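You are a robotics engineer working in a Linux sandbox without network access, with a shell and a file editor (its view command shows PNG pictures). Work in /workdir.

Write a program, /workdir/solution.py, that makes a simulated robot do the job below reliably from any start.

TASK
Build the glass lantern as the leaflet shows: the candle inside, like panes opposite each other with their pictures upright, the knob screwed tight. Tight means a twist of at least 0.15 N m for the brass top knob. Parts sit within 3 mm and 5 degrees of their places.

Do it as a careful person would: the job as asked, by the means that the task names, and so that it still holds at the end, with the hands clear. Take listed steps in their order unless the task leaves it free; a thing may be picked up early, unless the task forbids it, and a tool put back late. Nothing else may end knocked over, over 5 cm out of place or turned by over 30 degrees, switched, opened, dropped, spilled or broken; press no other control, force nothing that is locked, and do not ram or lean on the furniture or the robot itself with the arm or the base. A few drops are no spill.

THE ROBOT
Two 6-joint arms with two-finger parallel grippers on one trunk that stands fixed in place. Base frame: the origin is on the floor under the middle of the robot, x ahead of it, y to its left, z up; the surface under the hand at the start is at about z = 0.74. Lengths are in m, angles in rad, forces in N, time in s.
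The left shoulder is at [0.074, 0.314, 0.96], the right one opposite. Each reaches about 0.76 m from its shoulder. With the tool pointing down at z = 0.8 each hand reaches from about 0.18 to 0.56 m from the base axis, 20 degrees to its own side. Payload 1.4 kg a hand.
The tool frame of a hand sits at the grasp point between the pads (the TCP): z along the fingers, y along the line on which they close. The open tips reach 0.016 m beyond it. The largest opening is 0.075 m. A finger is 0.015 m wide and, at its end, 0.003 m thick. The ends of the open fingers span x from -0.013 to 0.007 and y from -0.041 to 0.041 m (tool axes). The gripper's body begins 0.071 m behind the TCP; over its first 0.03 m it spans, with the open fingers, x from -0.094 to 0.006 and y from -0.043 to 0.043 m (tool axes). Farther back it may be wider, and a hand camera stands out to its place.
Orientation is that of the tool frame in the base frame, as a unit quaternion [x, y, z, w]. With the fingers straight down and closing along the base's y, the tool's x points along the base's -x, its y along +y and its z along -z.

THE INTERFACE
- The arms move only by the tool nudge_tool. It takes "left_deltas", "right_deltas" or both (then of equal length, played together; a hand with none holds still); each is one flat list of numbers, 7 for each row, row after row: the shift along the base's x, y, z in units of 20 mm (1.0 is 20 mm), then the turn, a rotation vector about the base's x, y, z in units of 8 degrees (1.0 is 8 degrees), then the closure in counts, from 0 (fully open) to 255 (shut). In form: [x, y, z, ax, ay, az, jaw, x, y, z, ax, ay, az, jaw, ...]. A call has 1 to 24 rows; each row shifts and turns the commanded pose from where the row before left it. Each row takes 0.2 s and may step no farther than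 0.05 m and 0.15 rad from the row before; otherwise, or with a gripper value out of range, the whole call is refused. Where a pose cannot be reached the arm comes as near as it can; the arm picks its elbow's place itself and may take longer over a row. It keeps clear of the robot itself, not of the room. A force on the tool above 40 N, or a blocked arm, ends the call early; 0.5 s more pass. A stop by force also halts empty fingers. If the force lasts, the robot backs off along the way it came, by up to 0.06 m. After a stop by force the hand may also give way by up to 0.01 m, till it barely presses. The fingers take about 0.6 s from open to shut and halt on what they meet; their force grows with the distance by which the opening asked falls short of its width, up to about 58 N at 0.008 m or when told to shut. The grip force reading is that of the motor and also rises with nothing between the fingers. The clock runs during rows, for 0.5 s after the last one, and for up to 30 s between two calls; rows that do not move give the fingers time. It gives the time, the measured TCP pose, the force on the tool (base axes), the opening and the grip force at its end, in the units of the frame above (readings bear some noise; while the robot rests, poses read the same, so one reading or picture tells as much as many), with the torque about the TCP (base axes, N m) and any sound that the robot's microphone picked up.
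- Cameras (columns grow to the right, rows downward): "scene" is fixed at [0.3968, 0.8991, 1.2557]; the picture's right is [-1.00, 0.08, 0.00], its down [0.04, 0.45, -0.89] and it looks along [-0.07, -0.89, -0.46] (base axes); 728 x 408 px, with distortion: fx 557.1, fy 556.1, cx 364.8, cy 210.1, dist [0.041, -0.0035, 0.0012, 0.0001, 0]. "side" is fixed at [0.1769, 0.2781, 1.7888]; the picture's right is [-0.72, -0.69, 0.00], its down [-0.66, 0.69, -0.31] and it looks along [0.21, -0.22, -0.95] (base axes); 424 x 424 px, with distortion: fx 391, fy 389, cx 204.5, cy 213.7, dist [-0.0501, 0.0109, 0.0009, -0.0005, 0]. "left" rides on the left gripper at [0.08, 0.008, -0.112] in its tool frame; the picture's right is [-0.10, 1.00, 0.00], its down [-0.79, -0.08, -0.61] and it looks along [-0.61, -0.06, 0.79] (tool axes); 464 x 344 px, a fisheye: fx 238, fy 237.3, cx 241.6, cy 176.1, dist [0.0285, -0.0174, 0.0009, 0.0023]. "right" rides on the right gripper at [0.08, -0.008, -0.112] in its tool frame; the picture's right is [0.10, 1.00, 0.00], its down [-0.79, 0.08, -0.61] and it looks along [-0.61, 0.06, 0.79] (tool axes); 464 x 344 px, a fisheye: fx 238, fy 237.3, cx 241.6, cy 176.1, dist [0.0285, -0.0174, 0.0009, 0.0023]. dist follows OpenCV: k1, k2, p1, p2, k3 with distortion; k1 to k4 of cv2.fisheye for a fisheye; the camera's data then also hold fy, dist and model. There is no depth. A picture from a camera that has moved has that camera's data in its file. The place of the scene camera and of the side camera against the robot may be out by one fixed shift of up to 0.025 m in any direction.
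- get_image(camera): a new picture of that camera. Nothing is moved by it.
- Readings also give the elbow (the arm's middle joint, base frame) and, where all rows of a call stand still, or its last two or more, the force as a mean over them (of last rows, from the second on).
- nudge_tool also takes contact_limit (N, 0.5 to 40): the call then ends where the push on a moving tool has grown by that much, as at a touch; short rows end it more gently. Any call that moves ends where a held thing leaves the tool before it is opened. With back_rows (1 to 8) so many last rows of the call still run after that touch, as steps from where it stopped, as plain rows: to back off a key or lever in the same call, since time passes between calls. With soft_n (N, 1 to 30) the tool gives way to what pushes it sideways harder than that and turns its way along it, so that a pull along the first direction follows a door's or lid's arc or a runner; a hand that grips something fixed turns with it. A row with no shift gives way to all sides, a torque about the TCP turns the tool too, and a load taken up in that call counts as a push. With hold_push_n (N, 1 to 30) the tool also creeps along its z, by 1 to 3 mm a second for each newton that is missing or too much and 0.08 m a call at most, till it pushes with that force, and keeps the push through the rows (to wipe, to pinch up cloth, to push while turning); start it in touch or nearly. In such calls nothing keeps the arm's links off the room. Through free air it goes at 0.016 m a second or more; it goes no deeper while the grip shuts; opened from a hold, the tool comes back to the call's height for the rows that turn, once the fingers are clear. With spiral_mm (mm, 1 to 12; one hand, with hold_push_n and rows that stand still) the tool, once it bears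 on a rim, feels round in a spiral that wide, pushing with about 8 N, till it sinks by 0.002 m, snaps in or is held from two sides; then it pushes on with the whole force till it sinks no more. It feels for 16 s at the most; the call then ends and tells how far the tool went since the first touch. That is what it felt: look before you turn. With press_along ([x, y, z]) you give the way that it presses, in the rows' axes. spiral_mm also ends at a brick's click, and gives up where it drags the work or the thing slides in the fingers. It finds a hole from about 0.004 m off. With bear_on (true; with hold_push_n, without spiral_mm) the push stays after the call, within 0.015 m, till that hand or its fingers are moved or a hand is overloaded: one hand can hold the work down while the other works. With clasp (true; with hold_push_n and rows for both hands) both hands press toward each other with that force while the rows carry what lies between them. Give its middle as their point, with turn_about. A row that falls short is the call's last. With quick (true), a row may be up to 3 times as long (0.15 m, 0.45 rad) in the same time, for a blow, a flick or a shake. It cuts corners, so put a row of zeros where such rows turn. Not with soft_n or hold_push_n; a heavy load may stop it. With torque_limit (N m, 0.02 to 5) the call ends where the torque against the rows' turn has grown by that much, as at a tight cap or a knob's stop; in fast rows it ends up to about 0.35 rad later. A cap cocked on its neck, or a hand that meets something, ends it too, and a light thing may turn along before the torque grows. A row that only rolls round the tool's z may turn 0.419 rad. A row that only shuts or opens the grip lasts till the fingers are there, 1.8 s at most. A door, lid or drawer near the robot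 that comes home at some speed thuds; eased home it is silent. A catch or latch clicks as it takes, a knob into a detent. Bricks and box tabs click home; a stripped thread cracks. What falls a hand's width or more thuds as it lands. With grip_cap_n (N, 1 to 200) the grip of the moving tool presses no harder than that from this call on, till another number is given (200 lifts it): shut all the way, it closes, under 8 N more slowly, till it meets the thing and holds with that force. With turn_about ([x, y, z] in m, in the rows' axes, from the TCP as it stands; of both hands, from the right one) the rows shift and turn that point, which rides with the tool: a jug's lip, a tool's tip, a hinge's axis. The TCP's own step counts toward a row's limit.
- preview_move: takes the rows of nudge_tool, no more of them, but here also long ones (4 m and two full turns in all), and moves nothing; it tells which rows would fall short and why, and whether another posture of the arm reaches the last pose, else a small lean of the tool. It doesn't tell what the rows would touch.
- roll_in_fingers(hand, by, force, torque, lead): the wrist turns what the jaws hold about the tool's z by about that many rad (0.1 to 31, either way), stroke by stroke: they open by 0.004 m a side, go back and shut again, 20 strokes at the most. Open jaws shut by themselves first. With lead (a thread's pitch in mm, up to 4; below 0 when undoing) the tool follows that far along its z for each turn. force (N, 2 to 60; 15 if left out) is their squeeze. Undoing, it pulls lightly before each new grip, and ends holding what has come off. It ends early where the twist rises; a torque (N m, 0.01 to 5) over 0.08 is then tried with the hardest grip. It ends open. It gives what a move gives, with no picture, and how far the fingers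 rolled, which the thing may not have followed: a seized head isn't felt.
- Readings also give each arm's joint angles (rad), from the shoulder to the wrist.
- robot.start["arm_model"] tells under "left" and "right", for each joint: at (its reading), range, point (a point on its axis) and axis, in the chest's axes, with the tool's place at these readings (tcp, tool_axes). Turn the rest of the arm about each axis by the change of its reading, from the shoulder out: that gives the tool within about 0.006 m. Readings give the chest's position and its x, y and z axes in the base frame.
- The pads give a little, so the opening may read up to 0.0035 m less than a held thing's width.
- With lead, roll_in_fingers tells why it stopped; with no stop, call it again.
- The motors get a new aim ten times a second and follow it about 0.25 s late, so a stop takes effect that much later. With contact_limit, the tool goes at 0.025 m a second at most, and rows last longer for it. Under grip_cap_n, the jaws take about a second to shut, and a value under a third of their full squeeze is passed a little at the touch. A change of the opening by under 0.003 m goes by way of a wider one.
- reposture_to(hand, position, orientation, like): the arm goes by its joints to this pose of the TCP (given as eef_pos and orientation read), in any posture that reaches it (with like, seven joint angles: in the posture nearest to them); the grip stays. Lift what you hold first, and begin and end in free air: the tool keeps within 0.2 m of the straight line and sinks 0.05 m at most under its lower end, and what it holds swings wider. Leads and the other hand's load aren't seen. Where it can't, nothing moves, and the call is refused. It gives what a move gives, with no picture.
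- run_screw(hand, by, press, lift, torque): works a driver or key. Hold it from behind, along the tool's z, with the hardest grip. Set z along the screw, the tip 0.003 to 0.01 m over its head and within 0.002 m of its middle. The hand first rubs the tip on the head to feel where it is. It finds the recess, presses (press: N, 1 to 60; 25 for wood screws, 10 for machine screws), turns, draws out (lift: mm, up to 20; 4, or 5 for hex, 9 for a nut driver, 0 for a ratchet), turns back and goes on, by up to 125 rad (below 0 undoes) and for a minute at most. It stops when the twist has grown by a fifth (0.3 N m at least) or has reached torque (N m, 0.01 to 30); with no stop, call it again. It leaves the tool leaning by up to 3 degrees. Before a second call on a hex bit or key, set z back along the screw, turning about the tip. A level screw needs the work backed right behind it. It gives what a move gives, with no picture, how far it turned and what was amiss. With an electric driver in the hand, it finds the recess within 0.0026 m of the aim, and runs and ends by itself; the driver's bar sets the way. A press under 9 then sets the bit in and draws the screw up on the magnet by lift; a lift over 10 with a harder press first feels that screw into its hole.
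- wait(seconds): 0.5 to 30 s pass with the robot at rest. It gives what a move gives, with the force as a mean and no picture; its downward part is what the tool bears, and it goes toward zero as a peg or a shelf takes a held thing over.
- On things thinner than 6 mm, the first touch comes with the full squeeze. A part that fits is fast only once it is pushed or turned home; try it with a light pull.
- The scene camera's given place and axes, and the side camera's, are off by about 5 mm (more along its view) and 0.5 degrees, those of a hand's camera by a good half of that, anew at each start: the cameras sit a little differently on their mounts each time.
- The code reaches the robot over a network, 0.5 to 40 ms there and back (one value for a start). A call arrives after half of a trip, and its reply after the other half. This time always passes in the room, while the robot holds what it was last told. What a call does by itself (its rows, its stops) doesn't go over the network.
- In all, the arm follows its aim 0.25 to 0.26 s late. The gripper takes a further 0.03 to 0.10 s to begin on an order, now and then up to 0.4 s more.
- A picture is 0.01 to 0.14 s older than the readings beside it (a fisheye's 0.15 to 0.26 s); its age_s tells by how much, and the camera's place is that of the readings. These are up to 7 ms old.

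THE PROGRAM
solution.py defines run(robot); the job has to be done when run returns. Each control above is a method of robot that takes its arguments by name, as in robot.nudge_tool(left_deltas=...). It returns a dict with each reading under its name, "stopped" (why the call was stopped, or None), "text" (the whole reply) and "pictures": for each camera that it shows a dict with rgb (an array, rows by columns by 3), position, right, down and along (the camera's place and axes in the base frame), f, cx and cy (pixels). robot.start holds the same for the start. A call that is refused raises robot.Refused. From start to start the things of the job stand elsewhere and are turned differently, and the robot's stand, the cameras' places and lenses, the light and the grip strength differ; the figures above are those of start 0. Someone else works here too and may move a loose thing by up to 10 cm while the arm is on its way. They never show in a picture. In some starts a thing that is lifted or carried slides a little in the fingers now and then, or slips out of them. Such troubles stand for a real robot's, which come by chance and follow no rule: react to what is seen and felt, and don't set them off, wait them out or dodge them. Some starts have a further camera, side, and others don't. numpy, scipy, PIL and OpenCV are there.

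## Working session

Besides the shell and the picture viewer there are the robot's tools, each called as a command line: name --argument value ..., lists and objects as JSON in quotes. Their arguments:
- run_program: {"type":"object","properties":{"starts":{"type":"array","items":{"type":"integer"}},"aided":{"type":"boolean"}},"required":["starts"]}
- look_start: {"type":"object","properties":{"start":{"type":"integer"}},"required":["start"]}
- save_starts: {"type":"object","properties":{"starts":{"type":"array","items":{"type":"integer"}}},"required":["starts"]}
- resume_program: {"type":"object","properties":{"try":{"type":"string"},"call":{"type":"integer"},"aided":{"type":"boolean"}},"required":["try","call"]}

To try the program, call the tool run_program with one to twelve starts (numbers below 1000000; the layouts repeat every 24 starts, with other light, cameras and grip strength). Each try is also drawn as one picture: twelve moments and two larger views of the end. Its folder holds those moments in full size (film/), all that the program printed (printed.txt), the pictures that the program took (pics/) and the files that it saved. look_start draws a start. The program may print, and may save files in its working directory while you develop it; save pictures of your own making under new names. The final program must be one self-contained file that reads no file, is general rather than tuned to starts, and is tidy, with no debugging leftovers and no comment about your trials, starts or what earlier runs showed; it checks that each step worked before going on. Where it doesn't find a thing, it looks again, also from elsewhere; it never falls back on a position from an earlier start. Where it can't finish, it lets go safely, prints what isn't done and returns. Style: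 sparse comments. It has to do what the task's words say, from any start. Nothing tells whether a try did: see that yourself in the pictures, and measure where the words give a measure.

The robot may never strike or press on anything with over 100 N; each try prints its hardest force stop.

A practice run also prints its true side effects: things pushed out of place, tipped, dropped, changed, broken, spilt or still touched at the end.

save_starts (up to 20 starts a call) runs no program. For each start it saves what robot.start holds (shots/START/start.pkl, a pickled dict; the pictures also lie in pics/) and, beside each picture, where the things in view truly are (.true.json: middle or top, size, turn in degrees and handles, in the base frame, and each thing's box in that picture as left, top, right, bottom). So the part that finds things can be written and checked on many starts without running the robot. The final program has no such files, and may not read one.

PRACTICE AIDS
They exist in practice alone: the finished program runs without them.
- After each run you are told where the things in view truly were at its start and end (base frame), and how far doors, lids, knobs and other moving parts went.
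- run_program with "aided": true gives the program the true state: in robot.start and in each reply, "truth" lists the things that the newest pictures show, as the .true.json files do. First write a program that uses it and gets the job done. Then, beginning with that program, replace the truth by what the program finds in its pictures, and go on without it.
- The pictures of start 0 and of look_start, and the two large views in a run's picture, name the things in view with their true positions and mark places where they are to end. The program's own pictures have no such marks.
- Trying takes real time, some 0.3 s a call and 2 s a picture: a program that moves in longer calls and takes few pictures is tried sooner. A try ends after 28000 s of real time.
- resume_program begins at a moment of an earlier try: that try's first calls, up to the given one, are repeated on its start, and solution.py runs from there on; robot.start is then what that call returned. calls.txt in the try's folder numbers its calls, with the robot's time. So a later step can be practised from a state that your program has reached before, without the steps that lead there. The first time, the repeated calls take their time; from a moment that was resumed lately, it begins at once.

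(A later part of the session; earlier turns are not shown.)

```bash
cd /workdir; cat src/e_calib.py src/f_find.py
```

```text
# ---------------------------------------------------------------- calibration

class Calibration:
    """Least squares for both arms' errors and the poses of the things that they have sighted."""

    def __init__(self, arms):
        self.arms, self.marks, self.sightings = arms, [], []
        self.cov = np.diag(np.tile(ERROR_SPREAD, 2) ** 2)

    def terms(self, view, mark, seen, noise):
        """Error of one sighting, its slopes against all unknowns, and its covariance."""
        arm, W = view.arm, self.marks[mark][0]
        points, axes, tool = chain(arm.side, arm.true(view.q))
        back, tool = adjoint(inv(W)), arm.frame @ tool
        joints = adjoint(inv(W) @ arm.frame) @ np.c_[np.cross(points, axes), axes].T
        points, axes, home = chain(arm.side, arm.home)
        offsets = joints - back[:, :3] @ np.cross(axes, home[:3, 3] - points).T
        J, first = np.zeros((6, 48 + 6 * len(self.marks))), 24 * self.arms.index(arm)
        J[:, first:first + 24] = np.c_[offsets, joints * sag_torques(arm.side, view.q), back @ adjoint(tool), back @ adjoint(shift(*arm.middle))]
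        J[:, 48 + 6 * mark:54 + 6 * mark] = -np.eye(6)
        error = untwist(inv(W) @ tool @ twist(arm.errors[12:18]) @ arm.mount @ seen)
        return error, J, noise + 0.0012 ** 2 * joints @ joints.T

    def add(self, view, thing, fit):
        """Takes in a sighting; a thing that is not where it was counts as a new mark."""
        seen = inv(view.pose) @ fit.pose
        noise = np.linalg.inv(fit.info + 1e-2 * np.eye(6))
        if thing.mark is not None:
            turn = inv(fit.pose) @ aligned(fit.pose, self.marks[thing.mark][0], 4)
            seen, noise = seen @ turn, adjoint(inv(turn)) @ noise @ adjoint(inv(turn)).T
            error, J, cov = self.terms(view, thing.mark, seen, noise)
            if error @ np.linalg.solve(cov + J @ self.cov @ J.T + np.diag([1e-3] * 3 + [5e-3] * 3) ** 2, error) > 40:
                thing.mark = None
        if thing.mark is None:
            thing.mark = len(self.marks)
            self.marks.append([view.pose @ seen, thing.shape is PLINTH])
        self.sightings.append((view, thing.mark, seen, noise))
        for _ in range(2):
            self.improve()
        thing.pose = self.marks[thing.mark][0]

    def improve(self):
        H = np.diag(np.r_[np.tile(ERROR_SPREAD, 2) ** -2, np.ones(6 * len(self.marks))])
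        b = H @ np.r_[USUAL_ERRORS - self.arms[0].errors, USUAL_ERRORS - self.arms[1].errors, np.zeros(6 * len(self.marks))]
        for k, (W, on_table) in enumerate(self.marks):
            if on_table:
                index, weight = 48 + 6 * k + np.array([2, 3, 4]), np.array([0.0005, 0.002, 0.002]) ** -2
                H[index, index] += weight
                b[index] += weight * [TABLE - W[2, 3], -W[2, 1], W[2, 0]]
        for sighting in self.sightings:
            error, J, cov = self.terms(*sighting)
            weight = np.linalg.inv(cov)
            weight /= 1 + (error @ weight @ error / 30 if sighting is not self.sightings[-1] else 0)
            H += J.T @ weight @ J
            b -= J.T @ weight @ error
        self.cov = np.linalg.inv(H)
        step = self.cov @ b
        for arm, part in zip(self.arms, step[:48].reshape(2, 24)):
            arm.set_errors(arm.errors + part)
        for mark, part in zip(self.marks, step[48:].reshape(-1, 6)):
            mark[0] = mark[0] @ twist(part)


# ---------------------------------------------------------------- finding things

class Thing:
    def __init__(self, name, shape, T=None):
        self.name, self.shape, self.pose = name, shape, T
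        self.mark = self.seat = None
        self.play = np.eye(4)

    @property
    def middle(self):
        return apply(self.pose, self.shape.middle)

    def distance(self, points):
        local = apply(inv(self.pose), np.atleast_2d(points))
        return np.min([solid.distance(local) for solid in self.shape.solids], 0)


def grid(half, step):
    line = np.arange(-round(half / step), round(half / step) + 1) * step
    return np.array(list(itertools.product(line, line, [0])))


def blobs(views, colour, height, size, count, depth=(0.15, 0.75)):
    """The places on a level plane where the views show the most distinct patches of this colour and size."""
    xs, ys = np.arange(*depth, 0.005), np.arange(-0.72, 0.7, 0.005)
    cells = np.stack(np.meshgrid(xs, ys, [height], indexing='ij'), -1).reshape(len(xs), len(ys), 3)
    total, weight = np.zeros((2, len(xs), len(ys)))
    for view in views:
        seen = view.sees(cells.reshape(-1, 3)).reshape(total.shape) / (0.3 + norm(cells - view.eye, axis=2)) ** 4
        total += seen * view.sample(view.mask(colour), view.project(cells))
        weight += seen
    inner, outer = (cv2.GaussianBlur(total, (0, 0), s) / (cv2.GaussianBlur(weight, (0, 0), s) + 1) for s in (60 * size, 160 * size))
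    contrast = inner - outer
    peaks = np.argwhere((contrast >= cv2.dilate(contrast, np.ones((5, 5)))) & (contrast > 0.04))
    return [cells[i, j] for i, j in sorted(peaks, key=lambda p: -contrast[tuple(p)])[:count]]


def filling(views, shape, T, shifts, others=()):
    scores, shown = np.moveaxis([view.fill(shape, T, shifts, others) for view in views], 1, 0)
    return (scores * shown).sum(0) / (shown.sum(0) + 0.1)


def showing(views, shape, T, count, others=(), least=0.5):
    """The views that show the shape best."""
    shown = [view.fill(shape, T, np.zeros((1, 3)), others)[1][0] for view in views]
    order = np.argsort([-part ** 2 / norm(view.eye - T[:3, 3]) for part, view in zip(shown, views)])
    return [views[i] for i in order[:count] if shown[i] > least]


def search(views, shape, guesses, half, spread, others=(), tries=2):
    """The best fit among some guesses, each of which may be off sideways by up to half."""
    found = []
    for T in guesses:
        for shifts in (grid(half, half / 4), grid(half / 4, half / 8)):
            scores = filling(views, shape, T, shifts, others)
            T = shift(*shifts[scores.argmax()]) @ T
        found.append((scores.max(), T))
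    fits = [Fit(views, shape, T, spread, 8, others) for _, T in sorted(found, key=lambda item: -item[0])[:tries]]
    for fit in fits:
        fit.fill = filling(views, shape, fit.pose, np.zeros((1, 3)), others)[0]
        fit.score = fit.match * max(fit.fill, 0)
    return max(fits, key=lambda fit: fit.score)


def yaws(place, foot):
    return [pose(rz(a), [*place[:2], foot]) for a in np.arange(6) * np.pi / 12]


def resting(shape, place, boards):
    """The ways in which a part may rest at a place: on the table, on a board, across its edge or on its side."""
    if shape.folds == 4:
        return yaws(place, TABLE + 0.012 * (shape is ROOF))
    board = min(boards, key=lambda board: board.distance(place)[0])
    local, half = apply(inv(board.pose), place)[:2], board.shape.bounds[1]
    beyond = abs(local) - half[:2]
    gap = norm(beyond.clip(0)) + min(beyond.max(), 0)
    way = np.sign(local) * (beyond.clip(0) if gap > 0 else beyond == beyond.max())
    (radius, _, height), foot = shape.bounds[1], shape.hull[shape.hull[:, 2] < 1e-4, 0].max()
    levels = [TABLE] * int(gap > foot - 0.008) + [TABLE + half[2]] * int(gap < 0.008)
    found = [shift(*place[:2], level) for level in levels]
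    if -0.008 < gap < foot + 0.012:
        tilt = np.arcsin(min(0.7, half[2] / (foot + np.clip(gap - 0.15 * height, 0, foot))))
        R = rz(heading(board.pose) + np.arctan2(way[1], way[0])) @ ry(tilt)
        found.append(pose(R, [*(place - R[:, 2] * height / 2)[:2], TABLE + foot * np.sin(tilt)]))
    if height > 1.5 * radius:
        level = TABLE + half[2] * (gap < 0) + radius
        found += [pose(rz(a) @ ry(np.pi / 2), [*place[:2], level]) @ shift(0, 0, -height / 2) for a in np.arange(12) * np.pi / 6]
    return found


def sight_slab(view, shape, place, half):
    """The plinth or the roof near a place, in a view whose pose is known only roughly."""
    return search([view], shape, resting(shape, place, ()), half, [0.02] * 3 + [0.1] * 3)


def find_part(views, shape, others, boards, depth):
    """The best fit of a part anywhere on the table, or None."""
    size, fits = 2 * shape.bounds[1][0], []
    places = blobs(views, shape.colour, TABLE + 0.02, size, 12, depth)
    for place in [p for p in places if all(thing.distance(p) > 0.004 for thing in others)][:4]:
        near = showing(views, shape, shift(*place[:2], TABLE + 0.006), 4, others)
        if near:
            spread = [0.004, 0.004, 0.002] + [0.1 if shape is ROOF else 0.03] * 2 + [0.1]
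            fits.append(search(near, shape, resting(shape, place, boards), 0.01 + 0.05 * size, spread, others, tries=3))
            if fits[-1].score > 0.45:
                break
    return max(fits, key=lambda fit: fit.score, default=None)


def find_boards(views):
    """The rack on the left and the plain board on the right."""
    found = []
    for shape, place in zip((RACK, BOARD), sorted(blobs(views, 'board', TABLE + 0.015, 0.25, 2), key=lambda p: -p[1])):
        T = shift(*place[:2], TABLE)
        near = showing(views, shape, T, 5, least=0.3)
        found.append(search(near, shape, [T @ pose(rz(a)) for a in rad([-6, 0, 6])], 0.06, [0.01, 0.01, 0.002, 0.003, 0.003, 0.05]))
    return found
```

```bash
cd /workdir; cat src/g_bench.py src/h_hands.py
```

```text
# ---------------------------------------------------------------- the bench

# Hand poses: the arm's inward swing, radius, height, and the hand's inward turn, outward tilt and roll (degrees).
SURVEY = [(-25, 0.28, 0.97, 0, -10, 0), (-15, 0.44, 0.96, 0, 20, 0), (0, 0.36, 0.96, 50, 0, 0), (15, 0.44, 0.96, 0, 20, 0),
          (20, 0.26, 0.97, 0, -10, 0), (42, 0.46, 0.96, 0, 25, 0), (45, 0.4, 0.96, -60, 10, -20), (50, 0.32, 0.96, 40, -10, 20)]
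PARKED = (-45, 0.2, 0.98, 0, 0, 0)
RACK_ROW = (-0.096, -0.032, 0.032, 0.096)


def spot(arm, swing, radius, height, turn, tilt, roll):
    a = -arm.side * rad(swing)
    R = rz(a - arm.side * rad(turn)) @ ry(-rad(tilt)) @ rx(arm.side * rad(roll)) @ DOWN
    return pose(R, [0.06 + radius * np.cos(a), 0.3 * arm.side + radius * np.sin(a), height])


def fixture(name, *bodies):
    shape = Shape(None, 1)
    shape.solids = [Solid(points) for points in bodies]
    return Thing(name, shape, np.eye(4))


class Hand:
    """Points that stand for a hand and what it holds, each with the room that it needs."""

    def __init__(self, jaw, shape=None, grip=None):
        fine = [FINGER_RIND[s] + s * jaw / 2 * Y for s in (-1, 1)] + ([apply(grip, shape.rind)] if shape else [])
        self.points = np.vstack(fine + [HAND_RIND])
        self.room = np.r_[np.zeros(sum(map(len, fine))), np.full(len(HAND_RIND), 0.005), np.full(4, 0.05)]


class Bench:
    """Both arms, what they know of the things on the table, and their ways among them."""

    def __init__(self, robot):
        self.robot, self.random = robot, np.random.default_rng(0)
        self.left, self.right = self.arms = Arm(robot, 'left'), Arm(robot, 'right')
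        self.left.other, self.right.other = self.right, self.left
        self.calibration = Calibration(self.arms)
        self.things, self.boards = [], []
        self.fixtures = [fixture('trunk', corners((-0.3, -0.425, 0.79), (0.155, 0.425, 0.85)), corners((-0.2, -0.1, 0.8), (0.1, 0.1, 1.5)))]

    # ---- moving

    def limbs(self, arm, q):
        joints = apply(arm.frame, chain(arm.side, q + arm.errors[:6])[0])
        return np.array([joints[2] + t * (joints[3] - joints[2]) for t in (0.5, 0.75, 1)] + [joints[4]])

    def clearance(self, arm, q, hand, skip=None):
        """The least gap, up to 3 cm, between the arm at these joint readings and anything else."""
        points = np.vstack([apply(arm.tool(q), hand.points), self.limbs(arm, q)])
        least = min(0.03, (points[:, 2] - hand.room).min() - TABLE)
        low, high = points[:-4].min(0) - 0.04, points[:-4].max(0) + 0.04
        for thing in self.things + self.boards + self.fixtures:
            box = apply(thing.pose, thing.shape.hull)
            if thing not in (skip, arm.held) and (box.min(0) < high).all() and (box.max(0) > low).all():
                least = min(least, (thing.distance(points) - hand.room).min())
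        other = arm.other
        if norm(other.tool()[:3, 3] - (low + high) / 2) < 0.5:
            bulk = np.vstack([self.limbs(other, other.q), apply(other.tool(), np.array([[-0.05, 0, -0.11], [0.06, 0, -0.12], [0, 0, -0.03]]))])
            least = min(least, (norm(points[:, None] - bulk, axis=2).min(1) - hand.room).min() - 0.07)
        return least

    @staticmethod
    def steps(arm, a, b, stride):
        A, M, B = (chain(arm.side, q)[2] for q in (a, (a + b) / 2, b))
        length = norm((A - M)[:3, 3]) + norm((B - M)[:3, 3])
        count = int(max(length / stride, norm(b - a) / (3 * stride))) + 1
        return [a + (b - a) * (k + 1) / count for k in range(count)]

    def route(self, arm, goal):
        """Joint readings to pass through so that nothing is touched."""
        hand = Hand(max(arm.opening, arm.jaw), arm.held and arm.held.shape, arm.grip)
        ends = [(q, self.clearance(arm, q, hand) - 0.002) for q in (arm.q, goal)]

        def clear(q):
            return self.clearance(arm, q, hand) > min([0.02] + [gap + 0.04 * max(0, norm(q - end) - 0.04) for end, gap in ends])

        def free(a, b):
            steps = self.steps(arm, a, b, 0.012)
            return all(clear(steps[k]) for k in self.random.permutation(len(steps)))

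        if free(arm.q, goal):
            return [goal]
        trees = [[arm.q]], [[goal]]
        for k in range(600):
            own, other = trees[k % 2], trees[1 - k % 2]
            centre = arm.q + (goal - arm.q) * self.random.uniform() if k % 3 else own[0][0]
            q = np.clip(centre + self.random.normal(0, 0.12 + k / 1200, 6) - [0, 0.08, 0.08, -0.1, 0, 0], LOWEST + 0.05, HIGHEST - 0.05)
            nearest = min(own, key=lambda way: norm(way[-1] - q))
            if clear(q) and free(nearest[-1], q):
                own.append(nearest + [q])
                for way in sorted(other, key=lambda way: norm(way[-1] - q))[:2]:
                    if free(q, way[-1]):
                        way = (own[-1] + way[::-1])[::-1 if k % 2 else 1]
                        for i in range(len(way) - 2, 0, -1):
                            way = way[:i] + way[i + 1:] if free(way[i - 1], way[i + 1]) else way
                        return way[1:]
        raise Trouble('no free way for the %s arm' % arm.name)

    def travel(self, arm, T, alone=True):
        goal = arm.solve(T)
        if leeway(goal) < -0.03:
            raise Trouble('out of reach for the %s arm' % arm.name)
        if alone and not arm.other.parked:
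            self.park(arm.other)
        arm.parked, way = False, [arm.q] + self.route(arm, goal)
        path = []
        for a, b in zip(way, way[1:]):
            path += self.steps(arm, a, b, 0.02 if arm.held else 0.035) + [b]
        if not arm.follow(path):
            raise Trouble('the %s arm was stopped on its way' % arm.name)

    def park(self, arm):
        self.travel(arm, spot(arm, *PARKED), alone=False)
        arm.parked = True

    # ---- looking

    def others(self, thing):
        return [other for other in self.things + self.boards[:1] if other is not thing and norm(other.middle - thing.middle) < 0.3]

    def viewpoints(self, arm, things, distances, rises, worth=lambda way: 1):
        """Hand poses from which the things show well, the best first; worth rates the direction towards the camera."""
        centre, found = np.mean([thing.middle for thing in things], 0), []
        homeward = np.arctan2(0.3 * arm.side - centre[1], 0.06 - centre[0])
        marks = [(apply(thing.pose, thing.shape.rind[::len(thing.shape.rind) // 25]), self.others(thing)) for thing in things]
        for swing, rise, distance in itertools.product(rad(np.arange(-90, 91, 18)), rad(rises), distances):
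            way = rz(homeward + swing) @ ry(-rise) @ X
            eye, shown = centre + distance * way, None
            for roll in rad([0, -45, 45, -90, 90]):
                R = rot(roll * way) @ rz(homeward + swing + np.pi) @ ry(rise - rad(73)) @ DOWN
                T = pose(R, eye - R @ arm.mount[:3, 3])
                q = arm.solve(T)
                if leeway(q) > 0.05:
                    shown = shown or [~hidden(points, eye, others) for points, others in marks]
                    view = arm.foresee(q)
                    seen = [(view.sees(points) & free).mean() for (points, _), free in zip(marks, shown)]
                    found.append(((min(seen) + np.mean(seen)) * worth(way) / np.sqrt(distance) - abs(roll) / 30, T))
        hand = Hand(FULL_OPENING, arm.held and arm.held.shape, arm.grip)
        return (T for _, T in sorted(found, key=lambda item: -item[0]) if self.clearance(arm, arm.solve(T), hand) > 0.02)

    def look_at(self, arm, thing, distance, count):
        """Pictures of the thing from different sides."""
        views, arm.jaw = [], arm.jaw if arm.held else FULL_OPENING
        for T in self.viewpoints(arm, [thing], (distance, 1.2 * distance), (40, 55, 70), lambda way: 1 + way[2] / 2):
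            if all(norm((T @ arm.mount)[:3, 3] - view.eye) > 0.3 * distance for view in views):
                self.travel(arm, T)
                views.append(arm.look())
                if len(views) == count:
                    break
        return views

    def resight(self, thing, views, half=0.008):
        """Refits a loose thing near its known place; tells whether it is there."""
        shape, others = thing.shape, self.others(thing)
        starts = [thing.pose] + (resting(shape, thing.middle, self.boards) if shape.folds > 4 else [])
        spread = [0.004, 0.004, 0.001, 0.006 if shape is PLINTH else 0.03, 0.006 if shape in [PLINTH] + PANES else 0.03, 0.05]
        fit = search(views, shape, starts, half, spread, others, tries=3)
        if fit.score > 0.25:
            thing.pose = aligned(fit.pose, thing.pose, shape.folds)
        return fit.score > 0.25

    def sweep(self, arm):
        views = []
        for place in SURVEY:
            self.travel(arm, spot(arm, *place))
            views.append(arm.look())
        return views

    def survey(self):
        """Looks over the table with both hands, calibrates the arms on the plinth and the roof, and finds all parts."""
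        self.park(self.right)
        views = self.sweep(self.left) + self.sweep(self.right)
        self.plinth, self.roof, sightings = Thing('plinth', PLINTH), Thing('roof', ROOF), []
        for arm in self.arms:
            own = [view for view in views if view.arm is arm]
            arm.find_fingers(own[:5])
            arm.tint = table_tint(own)
            for place in blobs(own, 'dark', TABLE + 0.024, 0.14, 3):
                for view in showing(own, PLINTH, shift(*place[:2], TABLE), 5, least=0.7):
                    fits = [(sight_slab(view, thing.shape, place, 0.04), thing) for thing in (self.plinth, self.roof)]
                    fit, thing = max(fits, key=lambda item: item[0].match)
                    if fit.match > 0.78 and fit.count > 200:
                        sightings.append((view, thing, fit))
        for view, thing, fit in sorted(sightings, key=lambda item: (item[1] is self.roof, -item[2].match)):
            if thing.pose is None or norm((fit.pose - thing.pose)[:3, 3]) < 0.1:
                self.calibration.add(view, thing, fit)
        for view in views:
            view.place()
        self.boards = [Thing(name, shape, fit.pose) for name, shape, fit in zip(('rack', 'board'), (RACK, BOARD), find_boards(views))]
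        rack = self.boards[0].pose
        self.posts = [Thing('post', POST, rack @ shift(x, -0.08, 0.018)) for x in RACK_ROW]
        self.panes = [Thing('pane', PANES[0], rack @ pose(ry(0.05) @ rz(np.pi / 2), [x, 0.04, 0.006])) for x in RACK_ROW]
        self.things = [self.plinth, self.roof] + self.posts + self.panes
        for pane in self.panes:
            near = showing(views, pane.shape, pane.pose, 3, self.others(pane), 0.2)
            pane.shape = max(PANES, key=lambda shape: filling(near, shape, pane.pose, np.zeros((1, 3)), self.others(pane))[0])
        x, y = rack[0, 3], rack[1, 3] - 0.3
        self.depth = x - 0.21, x + 0.24
        wedge = [(x + dx, y + dy, z) for dx, z in ((0.19, TABLE), (0.39, TABLE), (0.39, 1.01)) for dy in (-0.25, 0.25)]
        self.fixtures.append(fixture('leaflet', wedge))
        for name, shape in (('cup', CUP), ('candle', CANDLE), ('cowl', COWL), ('knob', KNOB)):
            thing = Thing(name, shape, find_part(views, shape, self.things, self.boards, self.depth).pose)
            setattr(self, name, thing)
            self.things.append(thing)


# ---------------------------------------------------------------- handling

# Width in the jaws, height of the pads, the tool's x that lies on the part's axis, lowest level for the fingers,
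# greatest pitch (degrees), squeeze, and how far above its seat the part first meets the lantern.
Hold = collections.namedtuple('Hold', 'width height x lowest pitch force entry')
HOLDS = {
    'plinth': Hold(0.044, 0.02, -0.002, 0.016, 30, 45, 0),
    'cup': Hold(0.052, 0.019, -0.002, 0.0138, 30, 25, 0.012),
    'candle': Hold(0.0404, 0.03, -0.002, 0.0235, 50, 15, 0.0205),
    'post': Hold(0.018, 0.1, -0.002, 0, 40, 30, 0.011),
    'pane': Hold(0.003, 0.09, -0.024, 0, 40, 50, 0.131),
    'roof': Hold(0.04, 0.022, -0.002, 0.0145, 30, 45, 0.011),
    'cowl': Hold(0.056, 0.006, -0.002, 0.0015, 30, 25, 0.026),
    'knob': Hold(0.028, 0.0195, 0, 0.006, 50, 25, 0.01),
}
HOVER = 0.014
IN_JAWS = (0.003, 3e-4, 0.002, 0.005, 0.05, 0.005)
FINGER_PROFILE = np.vstack([part.points for part in FINGERS[1]])
Plan = collections.namedtuple('Plan', 'cost arm grasp start end')


def up(height):
    return shift(0, 0, height)


def back(T, distance):
    return T @ shift(0, 0, -distance)


def grasps(thing, pitch):
    """Tool poses in the thing's frame, with the jaws closing along its y."""
    hold, R = HOLDS[thing.name], ry(rad(pitch)) @ DOWN
    p = hold.height * Z - R @ [hold.x, 0, 0.008]
    p[2] = max(p[2], hold.lowest - (FINGER_PROFILE @ R[2]).min())
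    return [pose(R, p + y * Y) for y in ((-0.048, 0.048) if thing.shape is PLINTH else (0,))]


def jaws_for(thing, gap):
    return min(FULL_OPENING, HOLDS[thing.name].width + gap)


class Hands(Bench):
    """Picking parts up and putting them down, by sight."""

    def best_turn(self, arm, thing, T, grasp, rise):
        """The turn of the thing's pose T that suits the grasp best, and its cost."""
        options, hand = [], Hand(jaws_for(thing, 0.016))
        for S in turns(thing.shape.folds):
            tool = T @ S @ grasp
            q = arm.solve(tool)
            slack = leeway(q)
            if slack > 0.02:
                slack = min(slack, leeway(arm.solve(up(rise) @ tool)), leeway(arm.solve(back(tool, 0.04))))
            if slack > 0.02:
                options.append((0.02 / slack + 0.05 * abs(q[5]) + 2 * abs(tool[2, 1]), T @ S, tool))
        best = np.inf, None
        for cost, U, tool in sorted(options, key=lambda item: item[0]):
            if cost + 0.2 < best[0] and self.clearance(arm, arm.solve(tool), hand, thing) > 0:
                gap = min(self.clearance(arm, arm.solve(P), hand, thing) for P in (up(0.01) @ tool, back(tool, 0.04)))
                if gap > 0.002 and cost + 0.002 / min(gap, 0.01) < best[0]:
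                    best = cost + 0.002 / min(gap, 0.01), U
        return best

    def plan(self, thing, goal, rise, arms, steepest=None):
        """The best way for one arm to take the thing from where it is to the goal, or None."""
        best, steepest = Plan(np.inf, *[None] * 4), HOLDS[thing.name].pitch if steepest is None else steepest
        for pitch, arm in itertools.product(sorted(range(-steepest, steepest + 1, 10), key=abs), arms):
            for grasp in grasps(thing, pitch) if abs(pitch) / 60 + 0.5 < best.cost else ():
                first, start = self.best_turn(arm, thing, thing.pose, grasp, 0.03)
                if first + abs(pitch) / 60 < best.cost:
                    last, end = self.best_turn(arm, thing, goal, grasp, rise)
                    best = min(best, Plan(first + last + abs(pitch) / 60, arm, grasp, start, end), key=lambda plan: plan.cost)
        return best if best.arm else None

    def pick(self, thing, plan):
        """Takes the thing as planned; returns False where it turns out to lie otherwise."""
        arm, hold, thing.pose = plan.arm, HOLDS[thing.name], plan.start
        arm.jaw, views = jaws_for(thing, 0.016), []
        distance = next(d for d in (0.07, 0.055, 0.04) if d < 0.05 or leeway(arm.solve(back(thing.pose @ plan.grasp, d))) > 0.02)
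        stations = [back(plan.grasp, distance), back(plan.grasp, 0.03)]
        if thing.name == 'pane':  # edge on, it would hardly show
            towards = np.sign(apply(inv(thing.pose), arm.middle - 0.3 * X)[1])
            stations = [shift(0, 0.055 * towards, 0) @ back(plan.grasp, 0.04)]
        for station in stations:
            self.travel(arm, thing.pose @ station)
            if not self.resight(thing, [arm.look()]):
                raise Trouble('the %s is not where it was' % thing.name)
            off = untwist(inv(plan.start) @ thing.pose)
            if norm(off[:3]) > 0.008 or norm(off[3:]) > 0.15:
                return False
        tool = thing.pose @ plan.grasp
        near = back(tool, 0.06 if thing.name == 'pane' else 0.03)
        if thing.name == 'pane':
            self.travel(arm, near)
        arm.settle(near, 0.0015)
        arm.slide(back(tool, 0.012))
        arm.settle(back(tool, 0.012), 0.0015)
        arm.slide(tool, 0.004)
        arm.settle(tool)
        arm.set_jaw(0, grip_cap_n=hold.force)
        arm.set_jaw(0)
        if not -0.0045 < arm.opening - hold.width < 0.003 or arm.opening < 4e-4:
            raise Trouble('the fingers missed the %s' % thing.name)
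        off = untwist(inv(thing.pose) @ arm.tool() @ inv(plan.grasp)) * [1, 0, 1, 0, 1, 0]
        arm.held, arm.grip = thing, inv(twist(off) @ plan.grasp)
        if not arm.slide(up(0.03) @ arm.tool(), 0.005):
            raise Trouble('the %s could not be lifted' % thing.name)
        if thing.name != 'pane':
            self.sight_held(arm.look(), True)
        return True

    def sight_held(self, view, doubt=False):
        """Refits the held part in the jaws, where it can slide and pitch but not leave their plane."""
        arm, thing = view.arm, view.arm.held
        start, others = view.tool @ arm.grip, self.others(thing)
        fits = [Fit([view], thing.shape, start, IN_JAWS, 3, others)]
        if doubt or fits[0].match < 0.7 * arm.match:
            seeds = [view.tool @ twist([x, 0, z, 0, a, 0]) @ arm.grip for x, z, a in
                     ((0, 0, 0), (0.003, 0, 0), (-0.003, 0, 0), (0, 0.004, 0), (0, 0, 0.06), (0, 0, -0.06))]
            fits += [Fit([view], thing.shape, start, IN_JAWS, 8, others, seed) for seed in seeds]
        fit = max(fits, key=lambda fit: fit.match)
        arm.grip, arm.match, thing.pose = inv(view.tool) @ fit.pose, fit.match, fit.pose
        return fit

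    def release(self, arm):
        thing, arm.held = arm.held, None
        arm.set_jaw(jaws_for(thing, 0.012))
        arm.slide(back(arm.tool(), 0.04), 0.008)

    def set_down(self, arm, goal):
        """Puts the held part down on a level surface."""
        self.travel(arm, up(0.025) @ goal @ inv(arm.grip))
        self.sight_held(arm.look())
        tool = goal @ inv(arm.grip)
        arm.slide(up(0.008) @ tool)
        arm.settle(up(0.008) @ tool)
        arm.slide(up(-0.003) @ tool, 0.003)
        arm.held.pose = goal
        self.release(arm)
```

```bash
cd /workdir; cat src/i_fit.py src/j_job.py; cat dev/trace.py dev/mk.sh dev/lg.sh dev/tr.py dev/fake.py
```

```text
# ---------------------------------------------------------------- fitting parts in

class Fitter(Hands):
    """Lowering a held part into its seat, steered by what the cameras see of both."""

    def seated(self):
        return [thing for thing in self.things if thing.seat is not None]

    def set_plinth(self, T):
        self.plinth.pose = T
        for thing in self.seated():
            thing.pose = T @ thing.seat @ thing.play

    def supports(self, thing, seat):
        """The loose parts of the lantern into or onto which this one goes."""
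        if thing.name in ('pane', 'roof'):
            return [post for post in self.seated() if post.name == 'post' and norm((post.seat - seat)[:2, 3]) < 0.08]
        return [self.roof] if thing.name in ('cowl', 'knob') else []

    def target(self, thing, seat):
        """The seat's pose, shifted and turned as the tops of its supports stand."""
        supports = self.supports(thing, seat)
        if not supports:
            return self.plinth.pose @ seat
        due, found = (np.array([apply(inv(seat) @ part.seat @ (part.play if loose else np.eye(4)), part.shape.bounds[1] * Z)
                                for part in supports]) for loose in (False, True))
        turn = np.cross(due, found - due)[:, 2].sum() / ((due[:, :2] ** 2).sum() + 1e-4)
        return self.plinth.pose @ seat @ pose(rz(turn), (found - due).mean(0) * [1, 1, 0])

    def sight_work(self, views, reach=4):
        """Fits the lantern, its loose parts, the held part and the second camera's drift to the pictures, all at once."""
        arm, held = views[0].arm, views[0].arm.held
        base = Link(self.plinth.pose, [0.002, 0.002, 7e-4, 0.004, 0.004, 0.015])
        parts = {self.plinth: [base]}
        for thing in self.seated():
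            if thing.name in ('post', 'roof'):
                parts[thing] = [base, Link(thing.seat @ thing.play, [4e-4, 4e-4, 2e-4, 0.004, 0.004, 0.02])]
        if held:
            parts[held] = [Link(views[0].tool @ arm.grip, IN_JAWS)]
        centre = self.plinth.middle + 0.1 * Z
        drift = [Link(shift(*centre), [0.002] * 3 + [0.008] * 3), Link(shift(*-centre))]
        pairs = list(itertools.product(views, parts))
        sights = [(view, thing.shape, drift * (view is not views[0]) + parts[thing], self.others(thing)) for view, thing in pairs]
        adjust([sight for sight in sights if sight[0] is not views[0] or sight[1] not in PANES], reach)  # edge on, a pane misleads
        matches, counts, _ = adjust(sights, 1.5)
        for thing in self.seated():
            thing.play = inv(thing.seat) @ parts[thing][1].pose if thing in parts else thing.play
        self.set_plinth(base.pose)
        if held:
            held.pose = parts[held][0].pose
            arm.grip = inv(views[0].tool) @ held.pose
        matches, counts = matches.reshape(len(views), -1), counts.reshape(len(views), -1)
        self.debug = sights, matches, counts, list(parts)
        return dict(zip(parts, (matches * counts).sum(0) / np.maximum(counts.sum(0), 1)))

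    def watch(self, holder, seat):
        """Brings the free hand to where it sees the held part and its supports from the side."""
        arm, thing = holder.other, holder.held
        lowest, hover = holder.solve(self.plinth.pose @ seat @ inv(holder.grip)), holder.q
        normal, hand = (self.plinth.pose @ seat)[:3, 1], Hand(FULL_OPENING)
        worth = (lambda way: abs(way @ normal)) if thing.name == 'pane' else (lambda way: 1)
        for T in self.viewpoints(arm, self.supports(thing, seat) + [thing], (0.24, 0.28, 0.33), (10, 22, 34), worth):
            holder.q = lowest
            gap, holder.q = self.clearance(arm, arm.solve(T), hand), hover
            if gap > 0.015:
                arm.jaw = FULL_OPENING
                return self.travel(arm, T, alone=False)
        raise Trouble('the %s cannot be watched' % thing.name)

    def insert(self, arm, seat):
        thing, entry = arm.held, HOLDS[arm.held.name].entry
        watched = thing.name in ('pane', 'roof')

        def goal(height):
            return self.target(thing, seat) @ up(height) @ inv(arm.grip)

        def look(reach=4):
            views = [arm.look()] + [arm.other.look() for _ in range(watched)]
            if thing.name != 'pane':
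                self.sight_held(views[0])
            self.sight_work(views, reach)
            return untwist(inv(self.target(thing, seat)) @ thing.pose)

        self.travel(arm, goal(entry + HOVER))
        if watched:
            self.watch(arm, seat)
        for attempt in range(6):
            look(8)
            for k in range(6):
                arm.settle(goal(entry + 0.004), 0.001, arm.grip[:3, 3])
                off = look()
                if norm(off[:2]) < 6e-4 + 1e-4 * k and norm(off[3:]) < 0.012 + 0.002 * k:
                    break
            for level in (entry - 0.005, entry - 0.018) if thing.name == 'pane' else (entry - 0.007,):
                arm.slide(shift(*(level - 0.001 - off[2]) * self.plinth.pose[:3, 2]) @ arm.tool(), 0.002)
                off = look()
                if off[2] > level + 0.003 or norm(off[3:5]) > 0.04:
                    break
            else:
                arm.slide(goal(-0.005), 0.004)
                off = look()
                if off[2] < 0.002:
                    return
            arm.slide(goal(entry + 0.008), 0.004, loaded=True)
        raise Trouble('the %s would not go in' % thing.name)


# ---------------------------------------------------------------- the job

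POST_SEATS = [S @ shift(0.05, 0.05, 0.026) for S in turns(4)]
PANE_SEATS = [S @ shift(0, 0.05, 0.026) for S in turns(4)]
CUP_SEAT, CANDLE_SEAT, ROOF_SEAT, COWL_SEAT, KNOB_SEAT = (up(z) for z in (0.014, 0.0175, 0.146, 0.178, 0.194))


class Builder(Fitter):
    def reach(self, arm, thing, T, pitches):
        """How easily the arm brings the thing down to T, obstacles aside."""
        rise = HOLDS[thing.name].entry + HOVER
        return max(min(leeway(arm.solve(up(h) @ T @ S @ grasps(thing, pitch)[0])) for h in (0, rise)) - abs(pitch) / 200
                   for pitch in pitches for S in turns(min(4, thing.shape.folds)))

    def in_way(self, thing, site):
        """How far the thing keeps from the plinth's edge, were the plinth at the site."""
        outline = apply(inv(site) @ thing.pose, thing.shape.rind)[:, :2]
        return abs(outline).max(1).min() - 0.07

    def sites(self):
        """Places for the lantern with room around them and within easy reach, the best first."""
        found, small = [], [self.cup, self.candle, self.cowl, self.knob]
        for x, y, yaw in itertools.product(np.arange(0.25, 0.44, 0.015), np.arange(-0.09, 0.22, 0.015), rad(np.arange(0, 90, 15))):
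            T = pose(rz(yaw), [x, y, TABLE])
            room = min(0.03, apply(T, PLINTH.hull)[:, 0].min() - self.depth[0] + 0.015, self.in_way(self.roof, T))
            room = min([room] + [self.in_way(board, T) for board in self.boards if room > 0.008])
            ease = max(self.reach(arm, self.knob, T @ KNOB_SEAT, (0,)) for arm in self.arms) if room > 0.008 else 0
            if ease > 0.05:
                ease = min([ease] + [self.reach(self.left, self.panes[0], T @ seat, (0, -20, 20)) for seat in PANE_SEATS])
                ease = min(ease, self.reach(self.right, self.roof, T @ ROOF_SEAT, (0, -20, 20)), 0.2)
                crowd = [thing for thing in small if self.in_way(thing, T) < 0.022]
                found.append((ease + 2 * room - 0.03 * len(crowd) - 0.03 * norm((T - self.plinth.pose)[:3, 3]), ease, room, crowd, T))
        return sorted(found, key=lambda item: -item[0])

    def spots(self, thing, site):
        """Free level places for a part, those that both arms reach best first."""
        found, radius = [], thing.shape.bounds[1][0]
        for x, y in itertools.product(np.arange(self.depth[0] + radius + 0.025, 0.56, 0.02), np.arange(-0.45, 0.3, 0.02)):
            place = np.array([x, y, TABLE + 0.011])
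            rack, board = (board.distance(place - 0.005 * Z)[0] for board in self.boards)
            inside = (self.boards[1].shape.bounds[1] - abs(apply(inv(self.boards[1].pose), place)))[:2].min()
            room = min(other.distance(place + 0.008 * Z)[0] for other in self.things + self.fixtures[1:] if other is not thing)
            room = min(room, rack, abs(apply(inv(site), place)[:2]).max() - 0.09, board + 0.01 if inside < 0 else inside + 0.02) - radius
            if room > 0.022:
                cost = max(np.hypot(x - 0.06, y - 0.3), np.hypot(x - 0.06, y + 0.3)) - min(room, 0.05)
                found.append((cost, shift(x, y, TABLE + 0.012 * (inside > 0))))
        return [T for _, T in sorted(found, key=lambda item: item[0])]

    def fetch(self, thing, goal, rise, steepest=None):
        """Picks the thing up with a grasp that suits the goal too, or returns None if there is no such grasp."""
        for _ in range(4):
            plan = self.plan(thing, goal, rise, self.arms, steepest)
            if plan is None or self.pick(thing, plan):
                return plan
        raise Trouble('the %s keeps moving' % thing.name)

    def stage(self, thing, site, suits=lambda: True):
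        """Moves the thing to a free spot that suits."""
        for T in self.spots(thing, site)[:40]:
            thing.pose, was = T, thing.pose
            good, thing.pose = suits(), was
            plan = good and self.fetch(thing, T, 0.025)
            if plan:
                return self.set_down(plan.arm, plan.end)
        raise Trouble('no spot for the %s' % thing.name)

    def place_plinth(self):
        *_, crowd, site = self.sites()[0]
        for thing in crowd:
            self.stage(thing, site)
        plan = self.fetch(self.plinth, site, 0.03)
        self.set_down(plan.arm, plan.end)
        for view in self.look_at(self.left, self.plinth, 0.26, 3) + self.look_at(self.right, self.plinth, 0.26, 2):
            view.place()
            fit = search([view], PLINTH, [self.plinth.pose], 0.01, [0.01] * 3 + [0.05] * 3, self.others(self.plinth))
            if fit.match > 0.75:
                self.calibration.add(view, self.plinth, fit)

    def bring(self, thing, seat):
        """Picks the part up for its seat, by way of a free spot where one grasp will not do."""
        task = thing, self.plinth.pose @ seat, HOLDS[thing.name].entry + HOVER
        steepest = 0 if thing is self.knob else None
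        plan = self.fetch(*task, steepest)
        if plan is None:
            self.stage(thing, self.plinth.pose, lambda: self.plan(*task, self.arms, steepest))
            plan = self.fetch(*task, steepest)
        if plan is None:
            raise Trouble('no way to carry the %s' % thing.name)
        return plan

    def fit_in(self, thing, seat):
        plan = self.bring(thing, seat)
        seat = aligned(seat, inv(self.plinth.pose) @ plan.end, thing.shape.folds)
        self.insert(plan.arm, seat)
        thing.seat, thing.pose = seat, self.plinth.pose @ seat
        self.release(plan.arm)

    def steps_of_job(self):
        steps = [self.survey, self.place_plinth, lambda: self.fit_in(self.cup, CUP_SEAT), lambda: self.fit_in(self.candle, CANDLE_SEAT)]
        steps += [lambda k=k: self.fit_in(self.posts[k], POST_SEATS[k]) for k in range(4)]
        steps += [lambda k=k: self.fit_in(self.panes[k], PANE_SEATS[k]) for k in range(4)]
        return steps + [lambda: self.fit_in(self.roof, ROOF_SEAT), lambda: self.fit_in(self.cowl, COWL_SEAT)]


# ================= dev only
import pickle,sys,os,time,glob,traceback,json
np.set_printoptions(precision=1,suppress=True,linewidth=220)
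SHAPES={'plinth':PLINTH,'roof':ROOF,'post':POST,'rack':RACK,'board':BOARD,'pane0':PANES[0],'pane1':PANES[1],'cup':CUP,'candle':CANDLE,'cowl':COWL,'knob':KNOB}
TRUE={'lantern plinth':'plinth','lantern roof':'roof','pane board':'rack','roof board':'board','grooved post':'post','starfish pane':'pane','sand dollar pane':'pane','brass candle cup':'cup','stub candle':'candle','copper cowl':'cowl','brass top knob':'knob'}
CLASSES={c.__name__:c for c in(Thing,Arm,Calibration,View,Builder,Shape,Solid)}
def shape_name(s): return next((k for k,v in SHAPES.items() if v is s),None)
def _new(n): return object.__new__(CLASSES[n])
class Pk(pickle.Pickler):
    def persistent_id(s,o):
        if isinstance(o,Rec): return 'robot'
        if isinstance(o,Shape) and shape_name(o): return 'S'+shape_name(o)
        if o is _new: return 'new'
    def reducer_override(s,o):
        if type(o).__name__ in CLASSES:
            d=o.__dict__
            if isinstance(o,View): d={k:v for k,v in d.items() if k in('arm','q','opening','call')}
            return _new,(type(o).__name__,),d
        return NotImplemented
def restore(f,robot):
    u=pickle.Unpickler(open(f,'rb'));u.persistent_load=lambda i:robot if i=='robot' else _new if i=='new' else SHAPES[i[1:]];return u.load()
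class Rec:
    def __init__(s,robot): s._r=robot;s.start=robot.start;s.Refused=robot.Refused;s.n=0;s.last=robot.start;s.truth=[];s.moves=[]
    def __getattr__(s,n):
        f=getattr(s._r,n)
        def g(**k):
            r=f(**k);s.n+=1
            if n=='get_image': s.truth=r.get('truth') or []
            else:
                s.last=r;s.moves.append((s.n,n,k,{a:b for a,b in r.items() if a not in('pictures','truth')}))
                if r.get('stopped') or n!='nudge_tool' or any(w in r['text'] for w in('reach','sound','heard','click','thud')): log('  !!',n,r.get('stopped'),'|',' '.join(l for l in r['text'].split('\n') if not l.startswith(('left_','right_','chest','clock')))[:420])
            return r
        return g
R=None;LOG=None;VIEWS=[];DRAWN=[]
def log(*a): print('%d'%R.n,*a,file=LOG,flush=True)
def err(t):
    c=[x for x in R.truth if TRUE.get(x['name'])==t.name]
    if not c: return ''
    m=apply(t.pose,np.array([0,0,{'plinth':.013,'roof':.029,'candle':.0185}.get(t.name,t.shape.middle[2])]));x=min(c,key=lambda x:norm(m-x['centre']))
    return 'err%s t%.0f/%d'%(nums((m-x['centre'])*1e3),np.degrees(lean(t.pose)),x['tilt'])
def nums(x): return '['+' '.join('%.1f'%v for v in x)+']'
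def mm(T): x=untwist(T);return nums(x[:3]*1e3)+nums(np.degrees(x[3:]))
def terr(t):
    c=[x for x in R.truth if TRUE.get(x['name'])==t.name]
    if not c: return None,0
    m=apply(t.pose,np.array([0,0,{'plinth':.013,'roof':.029,'candle':.0185}.get(t.name,t.shape.middle[2])]));x=min(c,key=lambda x:norm(m-x['centre']));return (m-x['centre'])*1e3,x['tilt']
def rel(t):
    (a,k),(b,_)=terr(t),terr(B.plinth)
    return '' if a is None or b is None else 'rel%s t%d'%(nums((a-b)@(B.plinth.pose@SEAT)[:3,:3]),k)
def wrap(cls,name,after):
    f=getattr(cls,name,None)
    if f is None: return
    def g(s,*a,**k):
        t=time.process_time();r=f(s,*a,**k);after(s,r,time.process_time()-t,*a,**k);return r
    setattr(cls,name,g)
def drawn(v,t,T=None): DRAWN.append((v.call,shape_name(t.shape),inv(v.tool)@(t.pose if T is None else T)))
def w_look(s,v,dt):
    v.call=R.n;VIEWS.append(dict(call=R.n,side=s.side,q=v.q,opening=v.opening,errors=s.errors,mount=s.mount,tint=s.tint,truth=R.truth,held=s.held and s.held.name,grip=s.grip,tool=v.tool,other_hand=[x[1:] for x in v.other_hand],things=[(t.name,shape_name(t.shape),t.pose) for t in B.things+B.boards],pic=dict(f=v.focal[0],fy=v.focal[1],cx=v.centre[0],cy=v.centre[1],dist=v.dist[:-1][::-1])))
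wrap(Arm,'look',w_look)
_search=search
def search(*a,**k):
    global LASTFIT
    LASTFIT=_search(*a,**k);return LASTFIT
def w_resight(s,r,dt,t,views,*a,**k): drawn(views[-1],t,LASTFIT.pose);log('  resight',t.name,r,'m%.2f f%.2f n%d'%(LASTFIT.match,LASTFIT.fill,LASTFIT.count),err(t),'%.1fs'%dt)
wrap(Builder,'resight',w_resight)
def w_held(s,f,dt,v,*a,**k): t=v.arm.held;SEAT is None and drawn(v,t);SEAT is None and log('  held',t.name,'m%.2f n%d'%(f.match,f.count),'grip',mm(inv(v.arm.grip)@pose(DOWN)),'op%.1f'%(v.opening*1e3),err(t))
wrap(Builder,'sight_held',w_held)
def w_work(s,f,dt,views,*a,**k):
    sights,M,C,parts=s.debug;del s.debug;t=views[0].arm.held;o=''
    for v,sh,links,_ in sights: DRAWN.append((v.call,shape_name(sh),inv(v.tool)@functools.reduce(np.matmul,[l.pose for l in links])))
    if t is not None and SEAT is not None: o='off'+mm(inv(s.target(t,SEAT))@t.pose)+' '+rel(t)+' g'+mm(inv(views[0].arm.grip)@pose(DOWN))
    log('  work',' | '.join(' '.join('%d'%(m*100) if c>15 else '-' for m,c in zip(*x)) for x in zip(M,C)),o or err(s.plinth))
wrap(Builder,'sight_work',w_work)
SEAT=None;_insert=Builder.insert
def insert(s,arm,seat,*a,**k):
    global SEAT
    SEAT=seat;log(' insert',arm.held.name);r=_insert(s,arm,seat,*a,**k);log(' inserted',arm.held and mm(inv(s.plinth.pose@seat)@arm.held.pose),'F',arm.force);SEAT=None;return r
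Builder.insert=insert
def w_slide(s,r,dt,T,*a,**k):
    if SEAT is not None and s.held is not None and a and a[0]<.0045: log('    slide',mm(inv(B.plinth.pose@SEAT)@s.held.pose),'aim z %.1f'%((inv(B.plinth.pose@SEAT)@T@s.grip)[2,3]*1e3),'F',s.force)
wrap(Arm,'slide',w_slide)
def w_plan(s,p,dt,t,*a,**k): log(' plan',t.name,p and '%s cost %.2f pitch %.0f'%(p.arm.name,p.cost,np.degrees(np.arctan2(-p.grasp[0,2],-p.grasp[2,2]))),'%.1fs'%dt)
wrap(Builder,'plan',w_plan)
wrap(Builder,'route',lambda s,r,dt,*a:(len(r)>1 or dt>1) and log('  route',len(r),'%.1fs'%dt))
wrap(Builder,'sites',lambda s,r,dt,*a,**k:log(' sites',len(r),[('%.2f %.2f %.3f'%x[:3],[t.name for t in x[3]],mm(x[-1])) for x in r[:1]],'%.1fs'%dt))
def patch(B):
    import copy
    B.left.other,B.right.other=B.right,B.left
    for t in B.things+B.boards+B.fixtures: t.__dict__.setdefault('play',np.eye(4))
    for a in B.arms:
        if not hasattr(a,'lens'): a.lens=pickle.load(open('/workdir/runs/006_start32/log.pkl','rb'))[0][2]['pictures'][a.name]
def run(robot):
    global R,LOG,B
    cv2.setNumThreads(1);R=Rec(robot);LOG=open('log.txt','w');cfg=json.load(open('/workdir/dev/cfg.json'));first=0
    key=lambda r:np.r_[r['left_joint angles'],r['right_joint angles']]
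    if robot.start['clock']>0:
        I=[pickle.load(open(f,'rb')) for f in glob.glob('/workdir/dev/states/*.idx')];i=min(I,key=lambda i:norm(i['key']-key(robot.start))+abs(i['clock']-robot.start['clock'])*1e-4)
        B=restore(i['file'],R);patch(B);R.n=i['call'];first=i['step'];log('RESUMED',i['file'],norm(i['key']-key(robot.start)))
    else: B=Builder(R)
    try:
        for k,step in list(enumerate(B.steps_of_job()))[first:cfg['until']]:
            t0=time.process_time();step();f=os.path.abspath('state%d.pkl'%(k+1))
            R.wait(seconds=.5) if False else None
            Pk(open(f,'wb')).dump(B);call=R.moves[-1][0]
            pickle.dump(dict(file=f,key=key(R.last),clock=R.last['clock'],call=call,step=k+1),open('/workdir/dev/states/%s_%d.idx'%(os.path.basename(os.getcwd()),k+1),'wb'))
            log('STEP',k,'done; resume at call',call,'clock %.0f cpu %.0f'%(R.last['clock'],time.process_time()-t0))
        print('ended')
    except Exception as e:
        log(traceback.format_exc()[-900:]);print('FAILED',k,repr(e));Pk(open('statefail.pkl','wb')).dump(B)
    finally: pickle.dump((VIEWS,DRAWN,R.moves),open('trace.pkl','wb'))
#!/bin/bash
# usage: mk.sh until [extra files]
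cd /workdir; echo "{\"until\": ${1:-99}}" > dev/cfg.json; shift
cat src/*.py dev/trace.py "$@" > solution.py; python -m py_compile solution.py
#!/bin/bash
# usage: lg.sh RUN [grep -v pattern]
cat /workdir/runs/$1*/log.txt | grep -v -E "route |${2:-NOTHING}" | cut -c1-${W:-190}
# python dev/tr.py RUN out cols zoom box call...   overlays of fits on a run's pictures
import sys,types
exec(open('/workdir/dev/lib.py').read())
SH={'plinth':PLINTH,'roof':ROOF,'post':POST,'rack':RACK,'board':BOARD,'pane0':PANES[0],'pane1':PANES[1],'cup':CUP,'candle':CANDLE,'cowl':COWL,'knob':KNOB}
class Trace:
    def __init__(s,run):
        s.dir=glob.glob(f'/workdir/runs/{run}*')[0];V,s.drawn,s.moves=pickle.load(open(s.dir+'/trace.pkl','rb'));s.V={v['call']:v for v in V}
        F=[f for f in sorted(glob.glob(s.dir+'/pics/*.png')) if not f.split('/')[-1].startswith('000_')];s.files=dict(zip(sorted(s.V),F[-len(V):]))
    def view(s,c):
        d=s.V[c];a=object.__new__(Arm);a.side=d['side'];a.set_errors(d['errors']);a.mount,a.tint,a.q,a.opening=d['mount'],d['tint'],d['q'],d['opening'];a.grip=d['grip'];a.other=types.SimpleNamespace(tool=lambda:d['other_hand'][2][0] if 'other_hand' in d else shift(9,9,9),opening=norm((d['other_hand'][0][0]-d['other_hand'][1][0])[:3,3]) if 'other_hand' in d else 0)
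        v=View(dict(d['pic'],rgb=cv2.imread(s.files[c])[...,::-1].copy()),a);v.things=[Thing(n,SH[k],T) for n,k,T in d['things']];v.truth=d['truth'];v.held=d['held'];v.call=c
        v.fits=[(SH[k],v.tool@T) for cc,k,T in s.drawn if cc==c];return v
if sys.argv[0].endswith('tr.py'):
    t=Trace(sys.argv[1]);z=float(sys.argv[4]);box=int(sys.argv[5]);ims=[];C=[(0,255,0),(255,0,255),(255,255,0),(0,0,255)]
    for c in sys.argv[6:]:
        v=t.view(int(c.rstrip('rc')));ims.append(draw(v,[] if c[-1]=='r' else [(sh,T,C[i%4],[x for x in v.things if norm(x.middle-apply(T,sh.middle))>.012 and x.name!='board']) for i,(sh,T) in enumerate(v.fits)],z,box))
    mont(ims,int(sys.argv[3]),'/workdir/v/'+sys.argv[2]+'.png',1,sys.argv[6:])
# offline smoke test: survey pictures of a recorded run, then an ideal arm without pictures
import sys,pickle,os,numpy as np
os.makedirs('/tmp/fake',exist_ok=True);os.chdir('/tmp/fake')
exec(open('/workdir/solution.py').read())
def surveyed(s):
    global R,LOG,B
    L=pickle.load(open(f'/workdir/runs/006_start{s}/log.pkl','rb'));P=[];last=None
    for n,k,r in L:
        if n=='get_image': P.append((last,r))
        else: last=r
    class F:
        start=L[0][2];Refused=Exception
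        def get_image(s,camera): l,r=P.pop(0);B.left.read(l);B.right.read(l);return r
    R=Rec(F());LOG=sys.stdout;B=Builder(R);B.travel=lambda *a:None;B.survey();del B.travel
    for a in B.arms: a.q=a.aim=a.solve(spot(a,*PARKED))
    R.truth=L[0][2]['truth'];return B
if 'fake' in sys.argv[0]:
  for s in sys.argv[1:]:
    B=surveyed(int(s));print(s,*[t.name+' '+err(t) for t in B.things if t.name not in('post','pane') and (abs(float(err(t).split('t')[1].split('/')[0])-float(err(t).split('/')[1]))>6 or max(map(abs,map(float,err(t)[4:].split(']')[0].split())))>4)])
    S=B.sites();LOG=open('/dev/null','w');o=[];t0=time.time()
    if not S: continue
    def pick(t,p): o.append('%s:%s%.0f/%.1f'%(t.name,p.arm.name[0],np.degrees(np.arctan2(-p.grasp[0,2],-p.grasp[2,2]))+.01,p.cost));B.cur=t;return True
    def sd(arm,g): B.cur.pose=g;o.append('->%.2f,%.2f'%tuple(g[:2,3]))
    B.pick,B.set_down,B.look_at=pick,sd,lambda *a:[]
    try: B.place_plinth()
    except Exception as e: o.append('!!'+repr(e))
    for t,seat in[(B.cup,CUP_SEAT),(B.candle,CANDLE_SEAT)]+list(zip(B.posts,POST_SEATS))+list(zip(B.panes,PANE_SEATS))+[(B.roof,ROOF_SEAT),(B.cowl,COWL_SEAT),(B.knob,KNOB_SEAT)]:
        try: B.bring(t,seat)
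        except Trouble as e: o.append('!!'+str(e))
        t.seat=seat;t.pose=B.plinth.pose@seat
    print('   ',*o,'%.0fs'%(time.time()-t0))
```

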